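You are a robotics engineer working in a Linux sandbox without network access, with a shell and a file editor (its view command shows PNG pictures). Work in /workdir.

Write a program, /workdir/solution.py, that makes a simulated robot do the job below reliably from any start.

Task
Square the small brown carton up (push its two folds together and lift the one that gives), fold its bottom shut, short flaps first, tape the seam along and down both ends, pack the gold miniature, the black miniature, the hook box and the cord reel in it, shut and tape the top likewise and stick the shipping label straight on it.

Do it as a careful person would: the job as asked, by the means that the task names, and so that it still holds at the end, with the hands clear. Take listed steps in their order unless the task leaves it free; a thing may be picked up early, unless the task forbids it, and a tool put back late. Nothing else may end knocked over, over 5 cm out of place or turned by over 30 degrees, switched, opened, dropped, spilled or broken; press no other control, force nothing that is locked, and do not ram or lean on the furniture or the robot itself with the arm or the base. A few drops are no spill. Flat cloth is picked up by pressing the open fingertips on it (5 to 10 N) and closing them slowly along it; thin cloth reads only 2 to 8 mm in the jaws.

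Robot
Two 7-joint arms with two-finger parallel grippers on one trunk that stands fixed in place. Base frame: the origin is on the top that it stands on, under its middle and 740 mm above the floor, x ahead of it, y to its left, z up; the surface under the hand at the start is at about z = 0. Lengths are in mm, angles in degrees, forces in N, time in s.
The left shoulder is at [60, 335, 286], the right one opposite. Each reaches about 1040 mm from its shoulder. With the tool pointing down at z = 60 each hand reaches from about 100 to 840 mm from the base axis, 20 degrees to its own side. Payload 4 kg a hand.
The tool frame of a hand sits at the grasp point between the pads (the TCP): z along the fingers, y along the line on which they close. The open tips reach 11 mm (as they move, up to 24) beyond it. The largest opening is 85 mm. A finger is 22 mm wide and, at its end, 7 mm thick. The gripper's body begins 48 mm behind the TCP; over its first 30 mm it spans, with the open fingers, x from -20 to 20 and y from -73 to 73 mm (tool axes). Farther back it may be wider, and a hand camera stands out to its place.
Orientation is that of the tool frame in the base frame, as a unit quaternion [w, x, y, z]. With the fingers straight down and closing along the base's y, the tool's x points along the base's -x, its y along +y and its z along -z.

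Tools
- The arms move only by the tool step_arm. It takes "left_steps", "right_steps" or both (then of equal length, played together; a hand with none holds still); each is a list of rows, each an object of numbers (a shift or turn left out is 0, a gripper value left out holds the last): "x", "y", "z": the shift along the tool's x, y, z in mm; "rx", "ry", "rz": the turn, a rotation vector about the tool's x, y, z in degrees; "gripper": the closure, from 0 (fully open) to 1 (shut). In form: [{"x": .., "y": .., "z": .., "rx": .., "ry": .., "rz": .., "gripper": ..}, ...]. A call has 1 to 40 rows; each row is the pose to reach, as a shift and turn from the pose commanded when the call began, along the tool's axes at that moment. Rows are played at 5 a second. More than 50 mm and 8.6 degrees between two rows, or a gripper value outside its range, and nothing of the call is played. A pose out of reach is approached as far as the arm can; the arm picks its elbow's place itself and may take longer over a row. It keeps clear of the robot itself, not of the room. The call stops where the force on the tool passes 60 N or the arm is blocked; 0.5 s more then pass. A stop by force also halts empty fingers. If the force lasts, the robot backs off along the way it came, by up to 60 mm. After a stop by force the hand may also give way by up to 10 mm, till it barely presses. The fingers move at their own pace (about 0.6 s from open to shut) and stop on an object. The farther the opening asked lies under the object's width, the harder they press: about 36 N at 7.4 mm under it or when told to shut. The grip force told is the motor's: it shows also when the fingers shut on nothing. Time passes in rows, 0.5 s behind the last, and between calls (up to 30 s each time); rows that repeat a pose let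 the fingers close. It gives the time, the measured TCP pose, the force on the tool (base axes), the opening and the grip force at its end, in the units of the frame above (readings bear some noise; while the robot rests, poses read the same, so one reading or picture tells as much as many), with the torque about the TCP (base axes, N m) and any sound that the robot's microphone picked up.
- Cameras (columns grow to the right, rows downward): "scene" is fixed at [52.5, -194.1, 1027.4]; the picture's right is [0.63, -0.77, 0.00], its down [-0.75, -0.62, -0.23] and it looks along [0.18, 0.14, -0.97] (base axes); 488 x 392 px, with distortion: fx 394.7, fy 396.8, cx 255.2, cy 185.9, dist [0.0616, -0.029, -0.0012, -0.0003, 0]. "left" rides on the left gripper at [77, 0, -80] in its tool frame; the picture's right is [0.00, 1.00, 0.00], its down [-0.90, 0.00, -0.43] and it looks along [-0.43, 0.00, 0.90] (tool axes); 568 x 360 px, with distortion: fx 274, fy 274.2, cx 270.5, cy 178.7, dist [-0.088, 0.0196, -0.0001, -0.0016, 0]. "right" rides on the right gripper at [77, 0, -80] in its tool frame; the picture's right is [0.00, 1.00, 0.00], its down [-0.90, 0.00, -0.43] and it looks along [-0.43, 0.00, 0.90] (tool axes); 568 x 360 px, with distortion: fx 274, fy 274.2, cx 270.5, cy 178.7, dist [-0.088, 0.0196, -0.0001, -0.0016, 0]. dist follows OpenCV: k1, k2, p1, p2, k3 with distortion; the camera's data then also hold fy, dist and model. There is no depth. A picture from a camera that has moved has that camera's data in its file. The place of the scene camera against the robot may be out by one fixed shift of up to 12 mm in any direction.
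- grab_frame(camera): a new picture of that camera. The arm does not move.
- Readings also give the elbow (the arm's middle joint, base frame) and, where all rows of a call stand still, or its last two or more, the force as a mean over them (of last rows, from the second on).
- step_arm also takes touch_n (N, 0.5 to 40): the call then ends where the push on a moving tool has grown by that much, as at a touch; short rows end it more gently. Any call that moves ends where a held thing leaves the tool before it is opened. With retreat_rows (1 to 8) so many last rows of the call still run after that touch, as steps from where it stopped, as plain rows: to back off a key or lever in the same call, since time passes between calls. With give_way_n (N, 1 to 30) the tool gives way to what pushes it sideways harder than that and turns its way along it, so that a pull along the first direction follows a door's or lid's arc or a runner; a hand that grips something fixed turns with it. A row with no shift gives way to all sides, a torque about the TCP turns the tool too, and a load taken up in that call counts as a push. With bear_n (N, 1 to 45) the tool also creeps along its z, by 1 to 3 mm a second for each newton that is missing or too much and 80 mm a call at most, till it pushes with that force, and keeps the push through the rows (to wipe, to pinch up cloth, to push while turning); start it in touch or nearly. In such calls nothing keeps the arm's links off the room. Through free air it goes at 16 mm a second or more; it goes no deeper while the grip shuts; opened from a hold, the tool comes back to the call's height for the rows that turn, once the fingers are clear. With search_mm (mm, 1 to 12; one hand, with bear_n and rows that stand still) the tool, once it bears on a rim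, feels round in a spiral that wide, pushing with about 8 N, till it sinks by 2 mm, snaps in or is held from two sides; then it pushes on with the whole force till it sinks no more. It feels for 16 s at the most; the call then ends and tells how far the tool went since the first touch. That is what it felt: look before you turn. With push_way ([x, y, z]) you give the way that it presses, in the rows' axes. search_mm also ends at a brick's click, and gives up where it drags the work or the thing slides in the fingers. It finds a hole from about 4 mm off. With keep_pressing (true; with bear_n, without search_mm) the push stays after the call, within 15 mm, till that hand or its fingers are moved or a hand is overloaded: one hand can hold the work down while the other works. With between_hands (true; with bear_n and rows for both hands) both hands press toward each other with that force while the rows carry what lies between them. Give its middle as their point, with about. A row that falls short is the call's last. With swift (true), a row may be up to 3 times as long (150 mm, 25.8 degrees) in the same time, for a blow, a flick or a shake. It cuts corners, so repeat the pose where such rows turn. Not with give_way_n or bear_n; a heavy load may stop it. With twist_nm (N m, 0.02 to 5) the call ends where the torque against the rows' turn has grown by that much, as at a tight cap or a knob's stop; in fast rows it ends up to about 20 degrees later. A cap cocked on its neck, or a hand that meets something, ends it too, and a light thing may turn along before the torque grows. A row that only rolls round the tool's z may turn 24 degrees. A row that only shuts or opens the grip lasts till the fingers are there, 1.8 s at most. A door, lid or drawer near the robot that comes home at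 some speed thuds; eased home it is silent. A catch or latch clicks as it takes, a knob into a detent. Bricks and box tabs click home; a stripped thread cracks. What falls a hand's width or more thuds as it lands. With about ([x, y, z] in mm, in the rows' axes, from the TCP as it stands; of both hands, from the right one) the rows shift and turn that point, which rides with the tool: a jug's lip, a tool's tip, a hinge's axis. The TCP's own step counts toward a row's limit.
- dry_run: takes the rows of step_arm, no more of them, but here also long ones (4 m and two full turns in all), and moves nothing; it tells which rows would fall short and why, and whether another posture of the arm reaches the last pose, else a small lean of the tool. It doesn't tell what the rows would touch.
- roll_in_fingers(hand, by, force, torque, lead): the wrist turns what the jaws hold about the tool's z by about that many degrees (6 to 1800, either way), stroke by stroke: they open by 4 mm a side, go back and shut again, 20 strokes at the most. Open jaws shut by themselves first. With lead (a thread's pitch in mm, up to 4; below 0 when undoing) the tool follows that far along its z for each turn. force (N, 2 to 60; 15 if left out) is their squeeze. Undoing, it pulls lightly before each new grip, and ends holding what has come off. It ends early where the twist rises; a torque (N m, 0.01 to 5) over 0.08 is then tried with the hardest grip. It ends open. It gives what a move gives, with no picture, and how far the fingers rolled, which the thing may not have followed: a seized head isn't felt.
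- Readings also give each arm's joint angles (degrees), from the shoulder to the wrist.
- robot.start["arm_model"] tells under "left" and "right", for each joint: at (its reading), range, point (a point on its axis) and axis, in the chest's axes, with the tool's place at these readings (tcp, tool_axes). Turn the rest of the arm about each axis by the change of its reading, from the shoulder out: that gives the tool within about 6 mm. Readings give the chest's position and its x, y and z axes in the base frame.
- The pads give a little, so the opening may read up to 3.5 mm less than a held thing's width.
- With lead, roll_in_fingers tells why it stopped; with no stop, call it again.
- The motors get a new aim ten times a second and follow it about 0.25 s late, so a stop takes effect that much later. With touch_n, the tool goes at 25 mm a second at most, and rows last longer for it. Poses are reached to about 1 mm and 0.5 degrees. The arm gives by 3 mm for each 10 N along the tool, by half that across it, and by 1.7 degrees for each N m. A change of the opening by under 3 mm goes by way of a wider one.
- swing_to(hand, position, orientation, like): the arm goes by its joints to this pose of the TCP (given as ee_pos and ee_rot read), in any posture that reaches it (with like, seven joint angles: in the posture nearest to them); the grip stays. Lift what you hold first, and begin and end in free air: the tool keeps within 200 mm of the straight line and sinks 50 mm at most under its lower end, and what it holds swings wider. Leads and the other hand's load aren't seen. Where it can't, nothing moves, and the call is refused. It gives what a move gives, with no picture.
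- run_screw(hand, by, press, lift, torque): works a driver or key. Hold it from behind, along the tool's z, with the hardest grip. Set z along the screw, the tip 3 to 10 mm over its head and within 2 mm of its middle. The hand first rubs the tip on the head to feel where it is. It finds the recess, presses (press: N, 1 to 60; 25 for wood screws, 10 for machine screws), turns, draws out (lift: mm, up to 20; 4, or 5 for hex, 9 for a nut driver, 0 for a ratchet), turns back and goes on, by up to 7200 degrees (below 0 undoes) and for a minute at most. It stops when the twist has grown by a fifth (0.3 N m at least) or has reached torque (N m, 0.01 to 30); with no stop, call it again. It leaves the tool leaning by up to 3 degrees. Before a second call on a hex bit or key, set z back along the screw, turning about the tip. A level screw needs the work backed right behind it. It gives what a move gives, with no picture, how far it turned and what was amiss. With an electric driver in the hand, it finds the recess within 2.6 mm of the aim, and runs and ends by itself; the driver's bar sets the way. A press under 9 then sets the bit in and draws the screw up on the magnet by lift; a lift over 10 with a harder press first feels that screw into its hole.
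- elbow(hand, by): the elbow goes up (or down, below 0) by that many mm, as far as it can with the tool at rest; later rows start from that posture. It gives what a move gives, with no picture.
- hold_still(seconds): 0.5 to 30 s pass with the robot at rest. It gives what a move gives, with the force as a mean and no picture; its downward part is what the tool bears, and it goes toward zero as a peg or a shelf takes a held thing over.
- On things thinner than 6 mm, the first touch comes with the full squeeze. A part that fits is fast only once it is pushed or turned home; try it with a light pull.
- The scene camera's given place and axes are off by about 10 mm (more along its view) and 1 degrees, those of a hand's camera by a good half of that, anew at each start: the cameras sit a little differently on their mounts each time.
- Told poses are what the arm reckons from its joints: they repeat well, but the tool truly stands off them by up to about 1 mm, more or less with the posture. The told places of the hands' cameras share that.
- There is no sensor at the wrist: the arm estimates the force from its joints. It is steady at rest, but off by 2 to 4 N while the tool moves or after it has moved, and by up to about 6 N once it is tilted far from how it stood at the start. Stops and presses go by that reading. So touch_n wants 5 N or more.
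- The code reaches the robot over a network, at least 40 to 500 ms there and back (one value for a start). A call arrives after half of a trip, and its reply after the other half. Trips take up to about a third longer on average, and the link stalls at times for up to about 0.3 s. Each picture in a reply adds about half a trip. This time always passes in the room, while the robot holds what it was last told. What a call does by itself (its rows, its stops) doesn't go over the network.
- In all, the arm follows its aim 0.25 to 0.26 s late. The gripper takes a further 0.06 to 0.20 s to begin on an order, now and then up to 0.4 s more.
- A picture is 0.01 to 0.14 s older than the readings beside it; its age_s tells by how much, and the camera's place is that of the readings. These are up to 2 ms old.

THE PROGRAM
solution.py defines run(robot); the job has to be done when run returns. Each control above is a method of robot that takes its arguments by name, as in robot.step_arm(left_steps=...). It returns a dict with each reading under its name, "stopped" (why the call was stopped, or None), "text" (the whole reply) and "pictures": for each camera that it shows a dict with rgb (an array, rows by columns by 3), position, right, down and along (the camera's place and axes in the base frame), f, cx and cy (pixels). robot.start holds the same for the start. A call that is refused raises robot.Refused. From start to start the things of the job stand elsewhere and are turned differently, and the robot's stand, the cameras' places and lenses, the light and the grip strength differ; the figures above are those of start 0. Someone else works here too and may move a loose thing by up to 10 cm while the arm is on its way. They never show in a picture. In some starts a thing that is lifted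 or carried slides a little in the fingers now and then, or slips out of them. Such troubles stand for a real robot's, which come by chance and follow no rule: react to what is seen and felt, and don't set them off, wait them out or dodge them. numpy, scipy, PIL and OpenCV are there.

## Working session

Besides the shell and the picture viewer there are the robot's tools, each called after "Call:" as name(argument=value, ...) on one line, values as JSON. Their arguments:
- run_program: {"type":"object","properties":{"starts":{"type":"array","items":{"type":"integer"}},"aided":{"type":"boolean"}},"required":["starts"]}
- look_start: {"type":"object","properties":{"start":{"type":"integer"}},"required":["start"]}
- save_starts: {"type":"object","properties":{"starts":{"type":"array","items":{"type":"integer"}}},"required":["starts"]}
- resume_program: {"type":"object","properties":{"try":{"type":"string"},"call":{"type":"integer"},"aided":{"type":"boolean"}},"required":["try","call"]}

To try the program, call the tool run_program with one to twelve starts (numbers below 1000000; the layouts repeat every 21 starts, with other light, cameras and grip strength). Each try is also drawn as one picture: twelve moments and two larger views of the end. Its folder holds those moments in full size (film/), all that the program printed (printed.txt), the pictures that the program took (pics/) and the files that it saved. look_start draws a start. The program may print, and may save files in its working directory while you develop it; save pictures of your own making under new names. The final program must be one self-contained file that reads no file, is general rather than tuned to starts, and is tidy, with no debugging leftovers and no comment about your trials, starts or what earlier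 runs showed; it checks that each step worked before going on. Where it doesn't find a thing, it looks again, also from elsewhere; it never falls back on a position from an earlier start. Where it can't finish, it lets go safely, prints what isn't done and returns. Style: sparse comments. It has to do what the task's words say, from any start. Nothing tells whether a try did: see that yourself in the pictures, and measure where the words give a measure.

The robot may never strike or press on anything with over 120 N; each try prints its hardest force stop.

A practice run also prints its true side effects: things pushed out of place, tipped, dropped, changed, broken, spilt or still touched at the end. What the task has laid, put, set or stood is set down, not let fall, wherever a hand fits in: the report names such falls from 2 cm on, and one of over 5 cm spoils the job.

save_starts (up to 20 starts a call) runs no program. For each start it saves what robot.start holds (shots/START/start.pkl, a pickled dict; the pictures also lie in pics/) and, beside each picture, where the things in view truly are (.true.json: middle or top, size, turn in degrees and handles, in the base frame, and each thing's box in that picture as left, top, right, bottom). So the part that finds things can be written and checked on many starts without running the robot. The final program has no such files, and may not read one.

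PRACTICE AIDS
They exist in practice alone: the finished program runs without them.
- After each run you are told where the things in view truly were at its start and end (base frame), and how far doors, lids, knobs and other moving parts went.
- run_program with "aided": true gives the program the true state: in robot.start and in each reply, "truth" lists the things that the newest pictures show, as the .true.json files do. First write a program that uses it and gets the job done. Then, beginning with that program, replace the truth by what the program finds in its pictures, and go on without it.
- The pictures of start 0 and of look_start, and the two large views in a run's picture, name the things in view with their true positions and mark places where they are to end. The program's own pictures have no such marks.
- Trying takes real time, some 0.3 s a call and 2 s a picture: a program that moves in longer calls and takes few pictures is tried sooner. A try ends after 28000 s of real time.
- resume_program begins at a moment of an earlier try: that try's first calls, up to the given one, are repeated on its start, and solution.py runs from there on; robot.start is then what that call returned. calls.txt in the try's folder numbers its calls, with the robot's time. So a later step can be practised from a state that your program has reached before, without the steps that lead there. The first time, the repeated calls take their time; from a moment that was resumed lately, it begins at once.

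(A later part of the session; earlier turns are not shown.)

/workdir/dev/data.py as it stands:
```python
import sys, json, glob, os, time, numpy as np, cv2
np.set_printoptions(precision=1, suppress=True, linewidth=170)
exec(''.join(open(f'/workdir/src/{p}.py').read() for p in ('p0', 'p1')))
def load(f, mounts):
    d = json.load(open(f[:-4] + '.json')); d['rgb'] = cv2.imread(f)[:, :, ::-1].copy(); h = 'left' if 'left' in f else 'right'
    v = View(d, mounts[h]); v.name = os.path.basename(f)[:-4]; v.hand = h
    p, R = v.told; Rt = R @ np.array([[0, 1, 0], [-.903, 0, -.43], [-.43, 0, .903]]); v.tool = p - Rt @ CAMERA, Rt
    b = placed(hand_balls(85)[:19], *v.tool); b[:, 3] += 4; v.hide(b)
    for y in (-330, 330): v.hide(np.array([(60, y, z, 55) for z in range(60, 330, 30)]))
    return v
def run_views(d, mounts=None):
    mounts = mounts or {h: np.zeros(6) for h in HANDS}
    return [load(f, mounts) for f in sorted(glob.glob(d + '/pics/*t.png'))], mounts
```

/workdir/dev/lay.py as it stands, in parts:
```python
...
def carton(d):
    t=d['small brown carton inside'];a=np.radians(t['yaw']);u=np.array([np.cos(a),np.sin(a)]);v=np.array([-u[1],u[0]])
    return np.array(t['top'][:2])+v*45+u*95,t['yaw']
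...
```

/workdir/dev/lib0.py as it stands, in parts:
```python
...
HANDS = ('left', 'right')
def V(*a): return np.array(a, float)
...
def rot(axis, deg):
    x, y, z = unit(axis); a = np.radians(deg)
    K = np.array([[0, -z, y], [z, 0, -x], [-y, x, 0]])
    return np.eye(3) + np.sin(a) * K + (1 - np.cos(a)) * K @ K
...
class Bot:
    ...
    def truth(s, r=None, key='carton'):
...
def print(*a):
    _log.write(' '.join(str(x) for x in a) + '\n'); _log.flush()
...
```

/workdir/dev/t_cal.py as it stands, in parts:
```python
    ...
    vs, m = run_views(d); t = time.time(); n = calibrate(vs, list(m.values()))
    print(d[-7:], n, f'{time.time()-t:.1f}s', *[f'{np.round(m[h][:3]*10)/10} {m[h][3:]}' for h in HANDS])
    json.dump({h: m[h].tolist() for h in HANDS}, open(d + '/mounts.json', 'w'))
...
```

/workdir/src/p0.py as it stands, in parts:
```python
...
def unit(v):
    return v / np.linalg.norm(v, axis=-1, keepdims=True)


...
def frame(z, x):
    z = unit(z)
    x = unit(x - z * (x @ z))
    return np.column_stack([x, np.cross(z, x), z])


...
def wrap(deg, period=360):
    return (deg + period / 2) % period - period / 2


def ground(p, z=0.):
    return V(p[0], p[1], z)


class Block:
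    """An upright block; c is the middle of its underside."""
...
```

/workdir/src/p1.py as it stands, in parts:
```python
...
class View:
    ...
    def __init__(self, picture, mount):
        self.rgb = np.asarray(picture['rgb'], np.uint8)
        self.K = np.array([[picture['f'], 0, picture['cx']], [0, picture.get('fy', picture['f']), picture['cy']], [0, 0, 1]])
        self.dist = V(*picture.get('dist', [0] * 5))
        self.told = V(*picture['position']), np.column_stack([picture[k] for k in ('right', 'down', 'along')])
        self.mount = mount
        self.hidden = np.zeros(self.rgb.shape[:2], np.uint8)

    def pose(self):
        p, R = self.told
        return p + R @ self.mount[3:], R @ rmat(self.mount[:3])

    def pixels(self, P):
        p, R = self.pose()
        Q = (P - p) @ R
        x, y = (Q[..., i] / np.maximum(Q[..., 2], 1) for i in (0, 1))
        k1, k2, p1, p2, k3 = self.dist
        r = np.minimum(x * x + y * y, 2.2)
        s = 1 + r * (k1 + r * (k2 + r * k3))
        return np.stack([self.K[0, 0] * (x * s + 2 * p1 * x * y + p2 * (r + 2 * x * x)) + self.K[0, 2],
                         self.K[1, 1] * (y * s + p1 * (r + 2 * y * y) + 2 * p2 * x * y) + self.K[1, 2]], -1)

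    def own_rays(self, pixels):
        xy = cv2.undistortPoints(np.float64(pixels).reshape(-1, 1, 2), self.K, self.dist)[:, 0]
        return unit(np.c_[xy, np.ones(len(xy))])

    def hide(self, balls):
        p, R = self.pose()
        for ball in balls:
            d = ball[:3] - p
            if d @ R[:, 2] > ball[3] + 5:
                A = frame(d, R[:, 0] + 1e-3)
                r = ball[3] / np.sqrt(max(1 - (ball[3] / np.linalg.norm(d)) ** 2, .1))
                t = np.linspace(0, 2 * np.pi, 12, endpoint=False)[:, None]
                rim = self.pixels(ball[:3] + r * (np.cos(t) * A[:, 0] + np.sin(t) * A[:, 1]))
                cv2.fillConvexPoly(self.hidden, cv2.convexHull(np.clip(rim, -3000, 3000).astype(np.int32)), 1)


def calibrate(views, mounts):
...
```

View /workdir/m0.png

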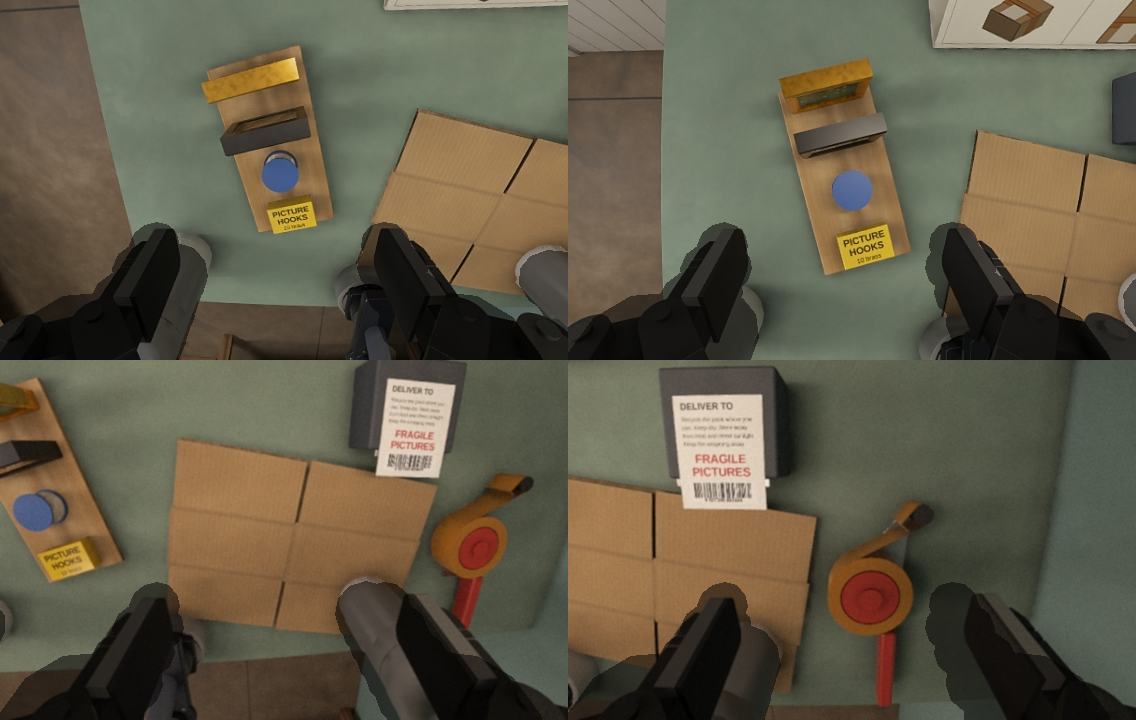

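```bash
cd /workdir; cat > dev/t_col.py <<'EOF'
exec(open('/workdir/dev/data.py').read())
import matplotlib; matplotlib.use('Agg')
EOF
python3 -c "import matplotlib" 2>&1 | tail -1; cat > dev/t_col.py <<'EOF'
exec(open('/workdir/dev/data.py').read())
from lay import carton
S={}
for d in sorted(glob.glob('/workdir/runs/044*')):
    m={h:V(*x) for h,x in json.load(open(d+'/mounts.json')).items()}; vs,_=run_views(d,m); T=json.load(open(d+'/truth.json'))
    c,y=carton(T)
    def B(n,size,z,dx=0,dy=0): t=T[n]; return Block(ground(t['centre'],z)+rot(Z,t['yaw'])@V(dx,dy,0),t['yaw'],size)
    R={'card':Block(ground(c,10),y,(330,200,0)),'gold':B('gold miniature',(95,16,0),91),'black':B('black miniature',(95,16,0),91),'reel':B('cord reel',(28,28,0),48),'hook':B('hook box',(62,38,0),37),
       'label':B('shipping label',(85,105,0),75),'feeder':B('label feeder',(100,14,0),75,0,45),'handle':B('red tape gun',(60,12,0),40,-100,-17)}
    for h in HANDS:
        L=[np.log(cv2.blur(v.rgb,(3,3))+4.) for v in vs if v.hand==h]
        A=np.concatenate([l.reshape(-1,3) for l in L]); g=A[(A[:,1]>A[:,0]+.0)&(A[:,1]>A[:,2]+.08)&(A[:,1]>4)]
        ref=np.median(g-g[:,1:2],0); print(d[-7:],h,np.round(ref*100),len(g)/len(A), end=' | ')
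        for v,l in zip([v for v in vs if v.hand==h],L):
            l=l-ref; a,b=l[...,0]-l[...,1],l[...,2]-l[...,1]; tb=(np.hypot(a,b)<.07)&(v.hidden==0); br=l[...,1]-np.median(l[...,1][tb]); print(int(np.exp(np.median(l[...,1][tb]))),end=' ')
            for n,k in R.items():
                P=k.c+np.array(list(product(np.linspace(-.5,.5,9),np.linspace(-.5,.5,5),[0])))*k.size@k.R.T; u=np.round(v.pixels(P)).astype(int)
                if u.min()<0 or u[:,0].max()>567 or u[:,1].max()>359 or v.hidden[u[:,1],u[:,0]].any(): continue
                S.setdefault(n,[]).append([np.median(x[u[:,1],u[:,0]]) for x in (a,b,br)])
        print()
for n,x in S.items(): print(n,' '.join('%d,%d,%d'%tuple(100*np.array(r)) for r in x[:26]))
EOF
cd dev; python3 t_col.py
```

```text
ModuleNotFoundError: No module named 'matplotlib'
_start0 left [ -5.   0. -18.] 0.45284868935837247 | 103 110 110 101 110 108 
_start0 right [-10.   0. -17.] 0.4751410080855503 | 100 93 101 95 94 85 
start10 left [ -5.   0. -15.] 0.44324872848200314 | 122 133 144 126 161 137 
start10 right [ -6.   0. -17.] 0.42647202660406885 | 106 104 125 122 119 94 
start14 left [ -3.   0. -21.] 0.39549181664058425 | 94 101 103 101 104 101 
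start14 right [ -3.   0. -21.] 0.34447541731872716 | 85 85 88 77 88 79 
_start3 left [ -3.   0. -19.] 0.4308449074074074 | 133 138 146 141 152 144 
_start3 right [ -2.   0. -22.] 0.17585827464788734 | 97 105 108 113 101 90 
_start5 left [ -7.   0. -16.] 0.4342103547209181 | 113 115 119 130 122 111 
_start5 right [ -5.   0. -15.] 0.37444574856546686 | 108 94 104 114 100 88 
_start7 left [ -9.   0. -16.] 0.43233731090245175 | 121 124 119 126 125 124 
_start7 right [ -4.   0. -20.] 0.3952619653103808 | 90 92 97 103 105 88 
gold 43,-96,-31 41,-100,-62 36,-95,5 40,-96,-10 37,-95,5 36,-91,3 32,-87,20 14,-16,77 14,-14,74 43,-103,-16 21,-53,62 43,-104,-6 26,-78,54 42,-89,5 32,-90,17 37,-92,-5 38,-93,-12 26,-76,27 39,-89,12 18,-26,67 37,-93,18 21,-60,54 40,-96,-7 17,-19,67 41,-88,-8 39,-97,12
black 15,8,-79 16,7,-114 15,7,-96 19,4,-48 19,4,-59 17,7,-70 15,8,-66 18,4,-80 17,7,-76 18,3,-80 14,10,-38 16,6,-38 16,7,-49 14,8,-57 21,6,-92 16,6,-79 15,8,-64 17,6,-74 14,8,-38 15,6,-23 15,6,-71 16,6,-30 16,6,-76 16,5,-20
reel -27,60,-36 -31,62,-42 -33,62,-41 -19,56,-5 -14,50,-6 -27,57,-17 -30,58,-14 -14,55,-8 -4,46,-29 -20,57,-44 -9,50,-39 -20,57,-38 -31,62,-38 -11,51,-31 -21,57,-36 -6,47,-27 -20,56,-34 -20,58,-37 -9,49,-26 -20,56,-32 -2,44,-17 -20,56,-29 -18,56,-23 -21,56,-22 -19,57,-27 -10,49,-11
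hook 28,-108,24 27,-104,26 27,-93,22 27,-88,25 23,-76,20 23,-87,20 23,-85,11 23,-85,17 25,-67,27 19,-19,48 27,-74,19 27,-73,24 29,-80,33 21,-64,28 10,0,43 22,-90,28 26,-67,27 16,-8,56 24,-69,36 25,-89,30 25,-96,34 27,-80,37
feeder 8,14,-37 9,14,-31 8,13,-54 9,14,-36 10,13,-2 8,13,-41 9,13,-40 8,14,-48 8,13,-46 10,13,-10 9,15,-36 10,13,-19 9,15,-39 10,14,-16 10,14,-30 11,14,-10 11,13,-43 12,14,-28 11,14,-35 11,14,-32 12,13,-16 7,13,-42 8,13,-25 8,15,-37 8,13,-38 9,13,-14
label 12,9,68 13,8,52 12,9,73 12,9,67 12,10,90 10,10,62 10,10,61 10,9,54 10,10,54 10,10,78 11,10,78 11,9,64 11,11,84 11,10,76 11,11,90 12,12,56 11,12,61 12,11,51 10,13,60 11,13,59 10,14,70 11,8,73 11,7,60 10,9,69 10,9,85 11,9,70
handle 115,-5,-107 116,-5,-89 102,0,-68 106,-2,-53 116,-6,-92 116,-7,-77 104,-1,-64 112,-2,-69 114,-3,-75 116,-4,-69 115,-4,-75
```

```bash
cd /workdir; python3 - <<'EOF'
s=open('src/p1.py').read()
s=s.replace("""        self.hidden = np.zeros(self.rgb.shape[:2], np.uint8)

""","""        self.hidden = np.zeros(self.rgb.shape[:2], np.uint8)
        self.maps = {}

    def logs(self):
        return np.log(cv2.GaussianBlur(np.float32(self.rgb), (0, 0), .8) + 4)

    def sort_colours(self, table):
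        \"\"\"table: the log colour of the table top as this camera sees it.\"\"\"
        L = self.logs() - np.float32(table)
        red, light, blue = L[..., 0] - L[..., 1], L[..., 1], L[..., 2] - L[..., 1]
        green = (red < .085) & (red > -.15) & (blue > -.2) & (blue < .085)
        if green.mean() > .05:
            light = light - np.median(light[green])
        glare = (light > .4) & (red > .04)
        self.tint = red, blue
        self.maps = {name: np.float32(m) for name, m in dict(
            table=green,
            card=(red > .17) & (red < .8) & (blue < -.03),
            yellow=(blue < -.56) & (red < .62) | glare & (blue < .03) & (red < .3) & (light > .42),
            dark=(light < -.08) & (red > .05) & (red < .3) & (blue > -.06) & (blue < .3),
            blue=blue > .3,
            white=(light > .25) & (blue > 0) & (red > .04) & (red < .25),
            red=(red > .72) & (blue > -.33)).items()}

    def sample(self, image, pixels, outside=0):
        at = np.float32(pixels).reshape(pixels.shape[0], -1, 2)
        return cv2.remap(image, at, None, cv2.INTER_LINEAR, borderValue=outside)

    def unseen(self, pixels):
        return self.sample(np.float32(self.hidden), pixels, 1) > .01

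""")
s+='''

def table_colour(views):
    L = np.concatenate([v.logs()[v.hidden == 0][::7] for v in views])
    tint = L[:, [0, 2]] - L[:, 1:2]
    count, a, b = np.histogram2d(*tint.T, bins=(50, 60), range=((-.38, .12), (-.5, .1)))
    i, j = np.unravel_index(cv2.GaussianBlur(count, (0, 0), 2).argmax(), count.shape)
    return np.median(L[np.linalg.norm(tint - (a[i], b[j]), axis=1) < .06], axis=0)


def search(views, colour, size, z, centre, radius, yaws, step=3., against=None):
    """The best place for a level rectangle of that colour at height z, and its score (1 at most)."""
    n = int((radius + max(size) / 2 + 16) / step)
    u = np.arange(-n, n + 1) * step
    P = V(centre[0], centre[1], z) + u[:, None, None] * Y + u[None, :, None] * X
    votes, count, rim = 0, 0, 0
    for v in views:
        pixels = v.pixels(P)
        seen = np.float32(~v.unseen(pixels))
        hit = v.sample(v.maps[colour], pixels)
        votes = votes + seen * (hit - (v.sample(v.maps[against], pixels) if against else 1 - hit))
        rim, count = rim + seen * hit, count + seen
    votes, rim = (np.float32(m / np.maximum(count, min(len(views), 2) * .7)) for m in (votes, rim))
    inner, outer = (tuple(int(round((s + d) / step / 2 - .5)) * 2 + 1 for s in size[:2]) for d in (0, 8 * step))
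    best = -9, None
    for yaw in yaws:
        M = cv2.getRotationMatrix2D((n, n), float(yaw), 1)
        a, b = (cv2.warpAffine(m, M, m.shape) for m in (votes, rim))
        ring = (cv2.blur(b, outer) * np.prod(outer) - cv2.blur(b, inner) * np.prod(inner)) / (np.prod(outer) - np.prod(inner))
        score = np.where(np.hypot(u[:, None], u) <= radius, cv2.blur(a, inner) - .7 * ring, -9)
        j, i = np.unravel_index(score.argmax(), score.shape)
        if score[j, i] > best[0]:
            best = score[j, i], (ground(centre) + rot(Z, yaw) @ V(u[i], u[j], 0), yaw)
    return best[1] + (best[0],)


def oblong(length, width, x=0., y=0.):
    return np.array([(1, -1), (1, 1), (-1, 1), (-1, -1)]) * (length / 2, width / 2) + (x, y)


def circle(radius, x=0., y=0.):
    t = np.linspace(0, 2 * np.pi, 24, endpoint=False)
    return radius * 1.005 * np.c_[np.cos(t), np.sin(t)] + (x, y)


def contour(plan, low, high, eye, edges):
    """Points and directions along the outline of a prism seen from eye, all in the prism's frame."""
    A, B = plan, np.roll(plan, -1, 0)
    facing = (B - A)[:, 1] * (eye[0] - A[:, 0]) - (B - A)[:, 0] * (eye[1] - A[:, 1]) > 0
    lines = [(V(*a, low if f else high), V(*b, low if f else high)) for a, b, f in zip(A, B, facing)
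             if ('foot' if f else 'top') in edges]
    if high - low > 20 and 'side' in edges:
        lines += [(V(*a, low), V(*a, high)) for a, f, g in zip(A, facing, np.roll(facing, 1)) if f != g]
    points = [(a + (b - a) * t, unit(b - a)) for a, b in lines
              for t in np.linspace(0, 1, int(np.clip(np.linalg.norm(b - a) / 4, 1, 30)) + 2)[1:-1]]
    return np.array(points).reshape(-1, 2, 3).transpose(1, 0, 2)


def find_edges(view, colour, against, P, D, middle, span):
    """For outline points P with directions D: where the picture has the edge, its normal, whether found and seen."""
    at = view.pixels(P)
    normal = unit((view.pixels(P + D) - at) @ np.array([[0, 1], [-1, 0]]) + 1e-9)
    normal *= np.sign(((at - view.pixels(middle)) * normal).sum(1))[:, None]
    s = np.arange(-span - 5, span + 5.1, .5)
    pixels = at[:, None] + s[:, None] * normal[:, None]
    inside = view.sample(view.maps[colour], pixels)
    outside = view.sample(view.maps[against], pixels) if against else 1 - inside
    unseen = view.unseen(pixels)
    inside, outside = (cv2.blur(m * ~unseen, (5, 1)) for m in (inside, outside))
    rgb = view.sample(np.float32(view.rgb), pixels)
    slope = np.linalg.norm(np.roll(rgb, 1, 1) - np.roll(rgb, -1, 1), axis=2)
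    step = (np.roll(inside, 5, 1) * np.roll(outside, -5, 1))[:, 10:-10]
    k = (step * (1 + np.sqrt(slope[:, 10:-10])) * (1 - .3 * np.abs(s[10:-10]) / span)).argmax(1)
    rows = np.arange(len(P))[:, None]
    window = k[:, None] + 10 + np.arange(-3, 4)
    weight = slope[rows, window] ** 2 + 1e-6
    offset = (weight * s[window]).sum(1) / weight.sum(1)
    seen = ~unseen[:, len(s) // 2 - 6:len(s) // 2 + 7].any(1)
    return at + offset[:, None] * normal, normal, seen & (step[rows[:, 0], k] > .55), seen


def fit(views, parts, c, yaw, spans=(10, 5, 3), edges=('top', 'foot', 'side')):
    """Fits prisms (plan, low, high, colour, background) to the views: place, yaw and the share of the outline found."""
    x = V(c[0], c[1], yaw)
    for span in spans:
        found, total = [], 0
        c, R = ground(x), rot(Z, x[2])
        for v, (plan, low, high, colour, against) in product(views, parts):
            P, D = contour(plan, low, high, R.T @ (v.pose()[0] - c), edges)
            if len(P):
                middle = c + R @ V(*plan.mean(0), (low + high) / 2)
                at, normal, ok, seen = find_edges(v, colour, against, c + P @ R.T, D @ R.T, middle, span)
                found.append((v, P[ok], at[ok], normal[ok]))
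                total += seen.sum()
        if sum(len(f[1]) for f in found) < 12:
            return c, x[2], 0.

        def misses(y):
            return np.concatenate([((v.pixels(ground(y) + P @ rot(Z, y[2]).T) - at) * normal).sum(1) for v, P, at, normal in found])

        x0 = x
        x = least_squares(lambda y: np.r_[misses(y), .05 * (y - x0)], x, loss='cauchy', f_scale=span / 4).x
    return ground(x), x[2], (np.abs(misses(x)) < 1.5).sum() / total
'''
open('src/p1.py','w').write(s)
EOF
cat >> dev/data.py <<'EOF'
from lay import carton
def ready(d):
    m = {h: V(*x) for h, x in json.load(open(d + '/mounts.json')).items()}; vs, _ = run_views(d, m)
    for h in HANDS:
        t = table_colour([v for v in vs if v.hand == h])
        for v in vs:
            if v.hand == h: v.sort_colours(t)
    return vs, json.load(open(d + '/truth.json'))
def paint(v):
    out = np.zeros_like(v.rgb)
    for n, col in dict(table=(0, 110, 0), card=(60, 110, 170), yellow=(0, 255, 255), dark=(90, 90, 90), blue=(255, 60, 0), white=(255, 255, 255), red=(0, 0, 255)).items(): out[v.maps[n] > .5] = col
    return out
def sheet(ims, cols, sc=1., out='/workdir/m0.png'):
    ims = [cv2.resize(np.ascontiguousarray(i), None, fx=sc, fy=sc, interpolation=cv2.INTER_AREA if sc < 1 else cv2.INTER_CUBIC) for i in ims]
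    while len(ims) % cols: ims.append(ims[0] * 0)
    cv2.imwrite(out, np.vstack([np.hstack(ims[i:i + cols]) for i in range(0, len(ims), cols)]))
def draw(v, P, im=None, col=(255, 0, 255)):
    im = np.ascontiguousarray(v.rgb[..., ::-1]) if im is None else im
    for u in v.pixels(np.asarray(P, float)).reshape(-1, 2): cv2.circle(im, tuple(np.int32(np.clip(u, -999, 999) * 16).tolist()), 12, col, -1, cv2.LINE_AA, 4)
    return im
EOF
cat > dev/t_find.py <<'EOF'
exec(open('/workdir/dev/data.py').read())
ims=[]
for d in sorted(glob.glob('/workdir/runs/044*')):
    vs,T=ready(d); L=[v for v in vs if v.hand=='left'][2:]; R=[v for v in vs if v.hand=='right'][2:]; out=[d[-7:]]
    def rep(n,c0,y0,sc,c,y,q,tc,ty,per=180):
        e=rot(Z,-ty)@(c-ground(tc)); out.append(f'{n}[{np.linalg.norm(c0-c):.0f},{sc:.2f}] {e[0]:.1f},{e[1]:.1f},{wrap(y-ty,per):.1f} q{q:.2f}')
    t=time.time()
    c0,y0,sc=search(R+L,'card',(410,291),9,V(140,-180,0),170,range(0,180,4),6,'table'); rep('flat',c0,y0,sc,*fit(R+L,[(oblong(410,291),0,9,'card','table')],c0,y0),*carton(T))
    c0,y0,sc=search(R,'white',(114,91),75,V(330,-330,0),130,range(-40,41,5),3,'table'); rep('label',c0,y0,sc,*fit(R,[(oblong(114,91),75,75,'white',None)],c0,y0),T['shipping label']['centre'],T['shipping label']['yaw']+90)
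    for n,col,sz in (('gold miniature','yellow',(105,24,80)),('black miniature','dark',(105,24,80)),('hook box','yellow',(70,45,26)),('cord reel','blue',(46,46,37))):
        c0,y0,sc=search(L,col,sz,11+sz[2],V(260,200,0),260,range(0,180,6) if n!='cord reel' else [0])
        rep(n[:4],c0,y0,sc,*fit(L,[(oblong(*sz[:2]),11,11+sz[2],col,None) if n!='cord reel' else (circle(26),48,48,col,None)],c0,y0),T[n]['centre'],T[n]['yaw'])
    print(*out,f'{time.time()-t:.1f}s',sep=' | ')
    ims+=[paint(L[3]),paint(R[2])]
sheet(ims,4,.65)
EOF
cd dev; python3 t_find.py
```

```text
_start0 | flat[5,0.80] 0.9,-1.1,-0.8 q0.63 | label[0,0.78] 0.3,-0.4,-0.4 q0.98 | gold[5,0.81] 0.8,1.4,0.4 q0.60 | blac[2,0.71] 0.8,1.1,-0.1 q0.39 | hook[2,0.88] 0.6,0.8,-0.0 q0.90 | cord[1,0.78] 0.4,-0.1,-89.0 q0.94 | 0.5s
start10 | flat[3,0.82] 1.1,-1.9,-1.3 q0.71 | label[0,0.81] 0.2,-0.8,-0.4 q0.99 | gold[2,0.72] -0.8,0.0,1.2 q0.64 | blac[1,0.57] -0.6,-0.4,-0.1 q0.37 | hook[5,0.78] -1.2,-1.3,-0.5 q0.99 | cord[1,0.78] -0.3,-1.3,77.0 q0.99 | 0.5s
start14 | flat[2,0.87] 1.9,1.3,0.1 q0.53 | label[1,0.81] 1.2,0.1,0.4 q0.97 | gold[2,0.72] -0.2,-0.2,0.9 q0.81 | blac[2,0.57] 0.4,-0.6,0.5 q0.48 | hook[8,0.58] 1.8,-1.6,0.0 q0.88 | cord[0,0.79] 1.1,-0.5,-85.0 q0.94 | 0.4s
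_start3 | flat[4,0.80] 4.7,-1.7,-0.4 q0.62 | label[1,0.80] -1.3,-1.4,-0.5 q0.79 | gold[3,0.59] 1.0,1.2,0.6 q0.85 | blac[2,0.73] 0.4,0.9,-0.1 q0.68 | hook[6,0.32] 31.7,224.2,1.9 q0.33 | cord[1,0.78] -0.1,0.5,-0.0 q0.97 | 0.5s
_start5 | flat[2,0.82] 1.6,-0.4,-0.4 q0.59 | label[1,0.80] 0.1,0.4,0.0 q0.91 | gold[1,0.65] 1.0,1.1,-0.9 q0.83 | blac[1,0.66] 1.5,1.0,-0.5 q0.70 | hook[10,0.48] 1.0,-0.3,-0.1 q0.85 | cord[1,0.79] 0.9,-0.0,-30.0 q0.96 | 0.4s
_start7 | flat[1,0.86] 2.3,0.4,0.3 q0.69 | label[1,0.81] 0.4,-0.3,0.0 q0.97 | gold[3,0.69] 0.4,-0.8,-0.5 q0.86 | blac[7,0.45] 64.0,-288.0,77.4 q0.26 | hook[3,0.76] 0.7,-0.9,-0.7 q0.96 | cord[2,0.77] 1.2,-0.3,75.0 q0.96 | 0.4s
```

View /workdir/m0.png

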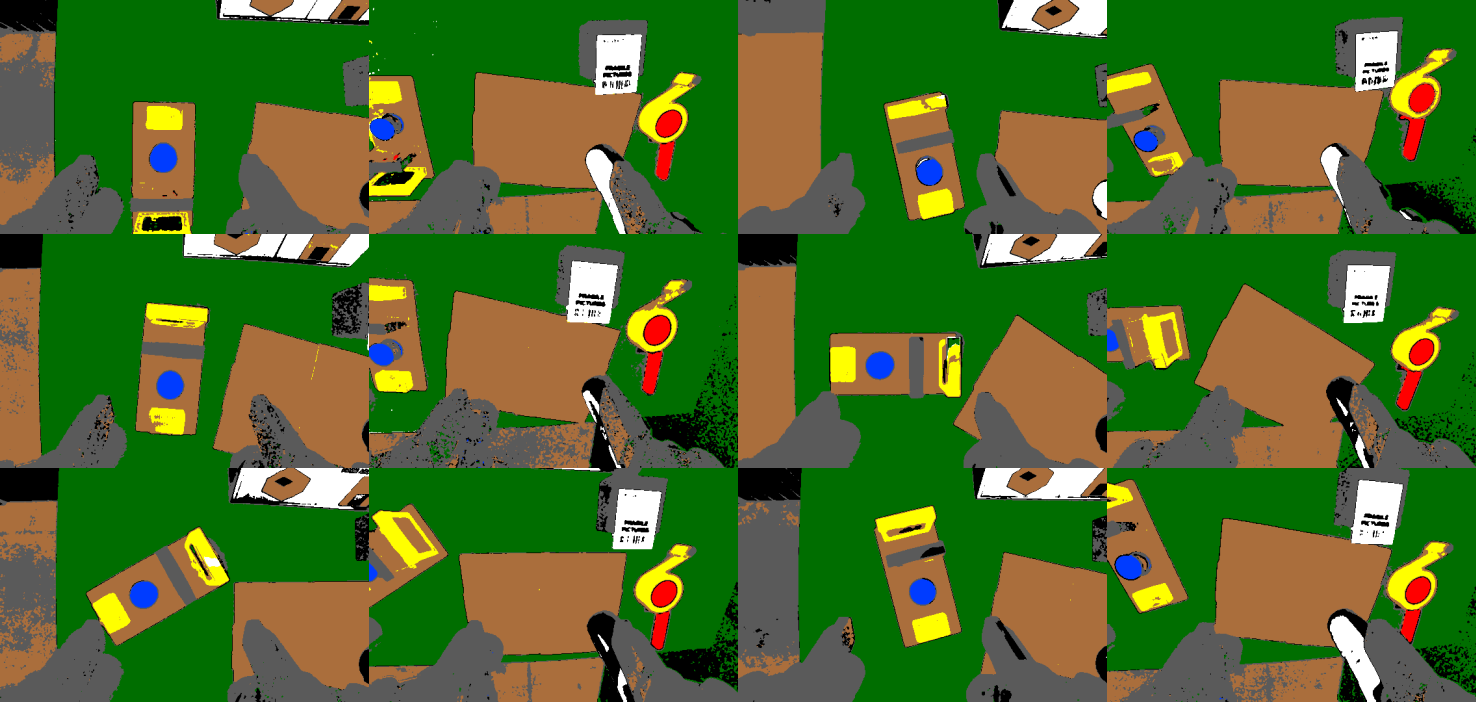

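```bash
cd /workdir && ls && ls src dev && cat src/p0.py
```

```text
a.png
b.png
c.png
dev
m0.png
m1.png
pics
runs
shots
solution.py
src
start0
dev:
cam.py
data.py
j1.py
k0.py
k1.py
last.sh
lastpic.sh
lay.py
lib0.py
log.sh
map2.py
mk.sh
mont.py
sim.py
t_cal.py
t_col.py
t_find.py

src:
p0.py
p1.py
"""Makes up the small brown carton, packs it, tapes it and labels it. Lengths in mm, angles in degrees."""
from itertools import combinations, product

import cv2
import numpy as np
from scipy.optimize import least_squares
from scipy.spatial.transform import Rotation

X, Y, Z = np.eye(3)
HANDS = ('left', 'right')


class Trouble(Exception):
    pass


# ---------------------------------------------------------------- geometry

def V(*a):
    return np.array(a, float)


def unit(v):
    return v / np.linalg.norm(v, axis=-1, keepdims=True)


def rot(axis, deg):
    x, y, z = unit(axis)
    K = np.array([[0, -z, y], [z, 0, -x], [-y, x, 0]])
    return np.eye(3) + np.sin(np.radians(deg)) * K + (1 - np.cos(np.radians(deg))) * K @ K


def rvec(R):
    return np.degrees(Rotation.from_matrix(R).as_rotvec())


def rmat(v):
    return Rotation.from_rotvec(np.radians(v)).as_matrix()


def slerp(R0, R1, k):
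    return R0 @ rmat(k * rvec(R0.T @ R1))


def frame(z, x):
    z = unit(z)
    x = unit(x - z * (x @ z))
    return np.column_stack([x, np.cross(z, x), z])


def heading(v):
    return np.degrees(np.arctan2(v[1], v[0]))


def wrap(deg, period=360):
    return (deg + period / 2) % period - period / 2


def ground(p, z=0.):
    return V(p[0], p[1], z)


class Block:
    """An upright block; c is the middle of its underside."""

    def __init__(self, c, yaw, size):
        self.c, self.yaw, self.size = V(*c), float(yaw), V(*size)
        self.R = rot(Z, yaw)

    def at(self, x=0., y=0., z=0.):
        return self.c + self.R @ V(x, y, z)

    def corners(self):
        return self.c + np.array(list(product((-.5, .5), (-.5, .5), (0, 1)))) * self.size @ self.R.T

    def distance(self, P):
        d = np.abs((P - self.at(z=self.size[2] / 2)) @ self.R) - self.size / 2
        return np.linalg.norm(np.maximum(d, 0), axis=-1) + np.minimum(d.max(-1), 0)


def rod_distance(P, a, b):
    t = np.clip((P - a) @ (b - a) / ((b - a) @ (b - a)), 0, 1)
    return np.linalg.norm(P - a - t[..., None] * (b - a), axis=-1)


# ---------------------------------------------------------------- the arms

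JOINTS = np.array([[60, 330, 157.6], [60, 335.4, 285.9], [60, 341.8, 496.3], [60, 335.4, 706.6],
                   [60, 329, 915], [60, 328.8, 1021], [60, 328.7, 1188.4], [60, 328.7, 1330.5]])
AXES = np.array([-Z, Y, Z, Y, Z, Y, Z])
LOW, HIGH = V(-175, -126, -175, 2, -175, -117, -175), V(175, 126, 175, 145, 175, 117, 175)
SIDE = {'left': 1, 'right': -1}
CAMERA = V(77, 0, -80)


def forward(hand, q):
    """Tool position and axes, joint positions and joint axes."""
    mirror = V(1, SIDE[hand], 1)
    P, A = JOINTS * mirror, AXES * mirror * SIDE[hand]
    R, p, points, axes = np.eye(3), P[0], [], []
    for j in range(7):
        points.append(p)
        axes.append(R @ A[j])
        R = R @ rot(A[j], q[j])
        p = p + R @ (P[j + 1] - P[j])
    return p, R * V(-1, -1, 1), np.array(points), np.array(axes)


def inverse(hand, p, R, q):
    """Joint angles near q, with its third joint kept, and the error left."""
    q = V(*q)
    for _ in range(50):
        p1, R1, points, axes = forward(hand, q)
        e = np.r_[(p - p1) / 300, np.radians(rvec(R @ R1.T))]
        if np.abs(e).max() < 3e-4:
            break
        J = np.vstack([np.cross(axes, p1 - points).T / 300, axes.T])
        J[:, 2] = 0
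        dq = J.T @ np.linalg.solve(J @ J.T + 3e-4 * np.eye(6), e)
        q += np.degrees(dq * min(1, .5 / (np.abs(dq).max() + 1e-9)))
        q[[0, 4, 6]] = wrap(q[[0, 4, 6]])
    return q, np.abs(e).max()


def posture(hand, p, R, swivel=0):
    """Elbow-up joint angles for a pose, and their margin to the limits (below 0: out of reach)."""
    wrist = p - 309.5 * R[:, 2] - JOINTS[1] * V(1, SIDE[hand], 1)
    for q5, q7 in ((0, 90), (0, -90), (70, 0), (-70, 0)):
        q, error = inverse(hand, p, R, [-SIDE[hand] * heading(wrist), 20, swivel, 110, q5, 50, q7])
        if abs(q[4]) > 90:
            q[4:] = wrap(q[4] + 180), -q[5], wrap(q[6] + 180)
        if error < 1e-3:
            return q, np.minimum(q - LOW, HIGH - q).min()
    return q, -90.


def reach(width):
    """How far the fingertips stand out beyond the TCP."""
    return np.interp(width, [0, 20, 45, 65, 85], [24, 23.7, 21.5, 17.5, 11])


def hand_balls(width):
    """The hand as balls (x, y, z, radius) in the tool frame; the first twelve are the fingertips."""
    r, k = reach(width), 43 + .12 * width
    balls = [(x, s * (width / 2 + 4), r - d, 5.5) for d in (5, 18, 32) for s in (-1, 1) for x in (-6, 6)]
    balls += [(0, s * (width / 2 + 12), r - 48, 14) for s in (-1, 1)]
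    balls += [(0, y * k, -65, 20) for y in (-1, -.5, 0, .5, 1)]
    balls += [(80, 0, -88, 19), (55, 0, -105, 16), (42, 20, -152, 25), (42, -20, -152, 25)]
    return np.array(balls + [(0, 0, z, 42) for z in (-105, -140, -180, -225, -270)] + [(0, 0, -309, 50)])


def placed(balls, p, R):
    return np.c_[p + balls[:, :3] @ R.T, balls[:, 3]]


def arm_balls(hand, q, width):
    """Hand, then six balls of the forearm, then the elbow and seven of the upper arm."""
    p, R, J, _ = forward(hand, q)
    links = [np.r_[J[5] + (J[3] - J[5]) * t, 44] for t in np.linspace(.15, .85, 6)] + [np.r_[J[3], 58]]
    links += [np.r_[J[3] + (J[1] - J[3]) * t, 46] for t in np.linspace(.12, .88, 7)]
    return np.vstack([placed(hand_balls(width), p, R), links])


def touching(point, R, out, width=0.):
    """Pose and opening at which the foremost edge of the fingertips meets a surface (normal: out) at point."""
    k = np.clip(R.T @ out / .06, -1, 1)
    return point - R @ V(-11 * k[0], -(7 + width / 2) * k[1], reach(width)), R, width


def rolling(point, R, out, width=0.):
    """Like touching, but the fingertips roll over the surface as it turns, and don't slide."""
    k = np.clip(R.T @ out / .06, -1, 1)
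    edge = R @ V(-11 * k[0], -(7 + width / 2) * k[1], 0)
    along = edge - out * (edge @ out)
    return touching(point + along * np.linalg.norm(edge) / max(np.linalg.norm(along), 1e-6), R, out, width)


def shifted(pose, by):
    return (pose[0] + by,) + tuple(pose[1:])


def looking(eye, target, up):
    """The pose whose camera sits at eye and looks at target, with the picture's top toward up."""
    R = frame(target - eye, up) @ rot(Y, 25.46)
    return eye - R @ CAMERA, R
```

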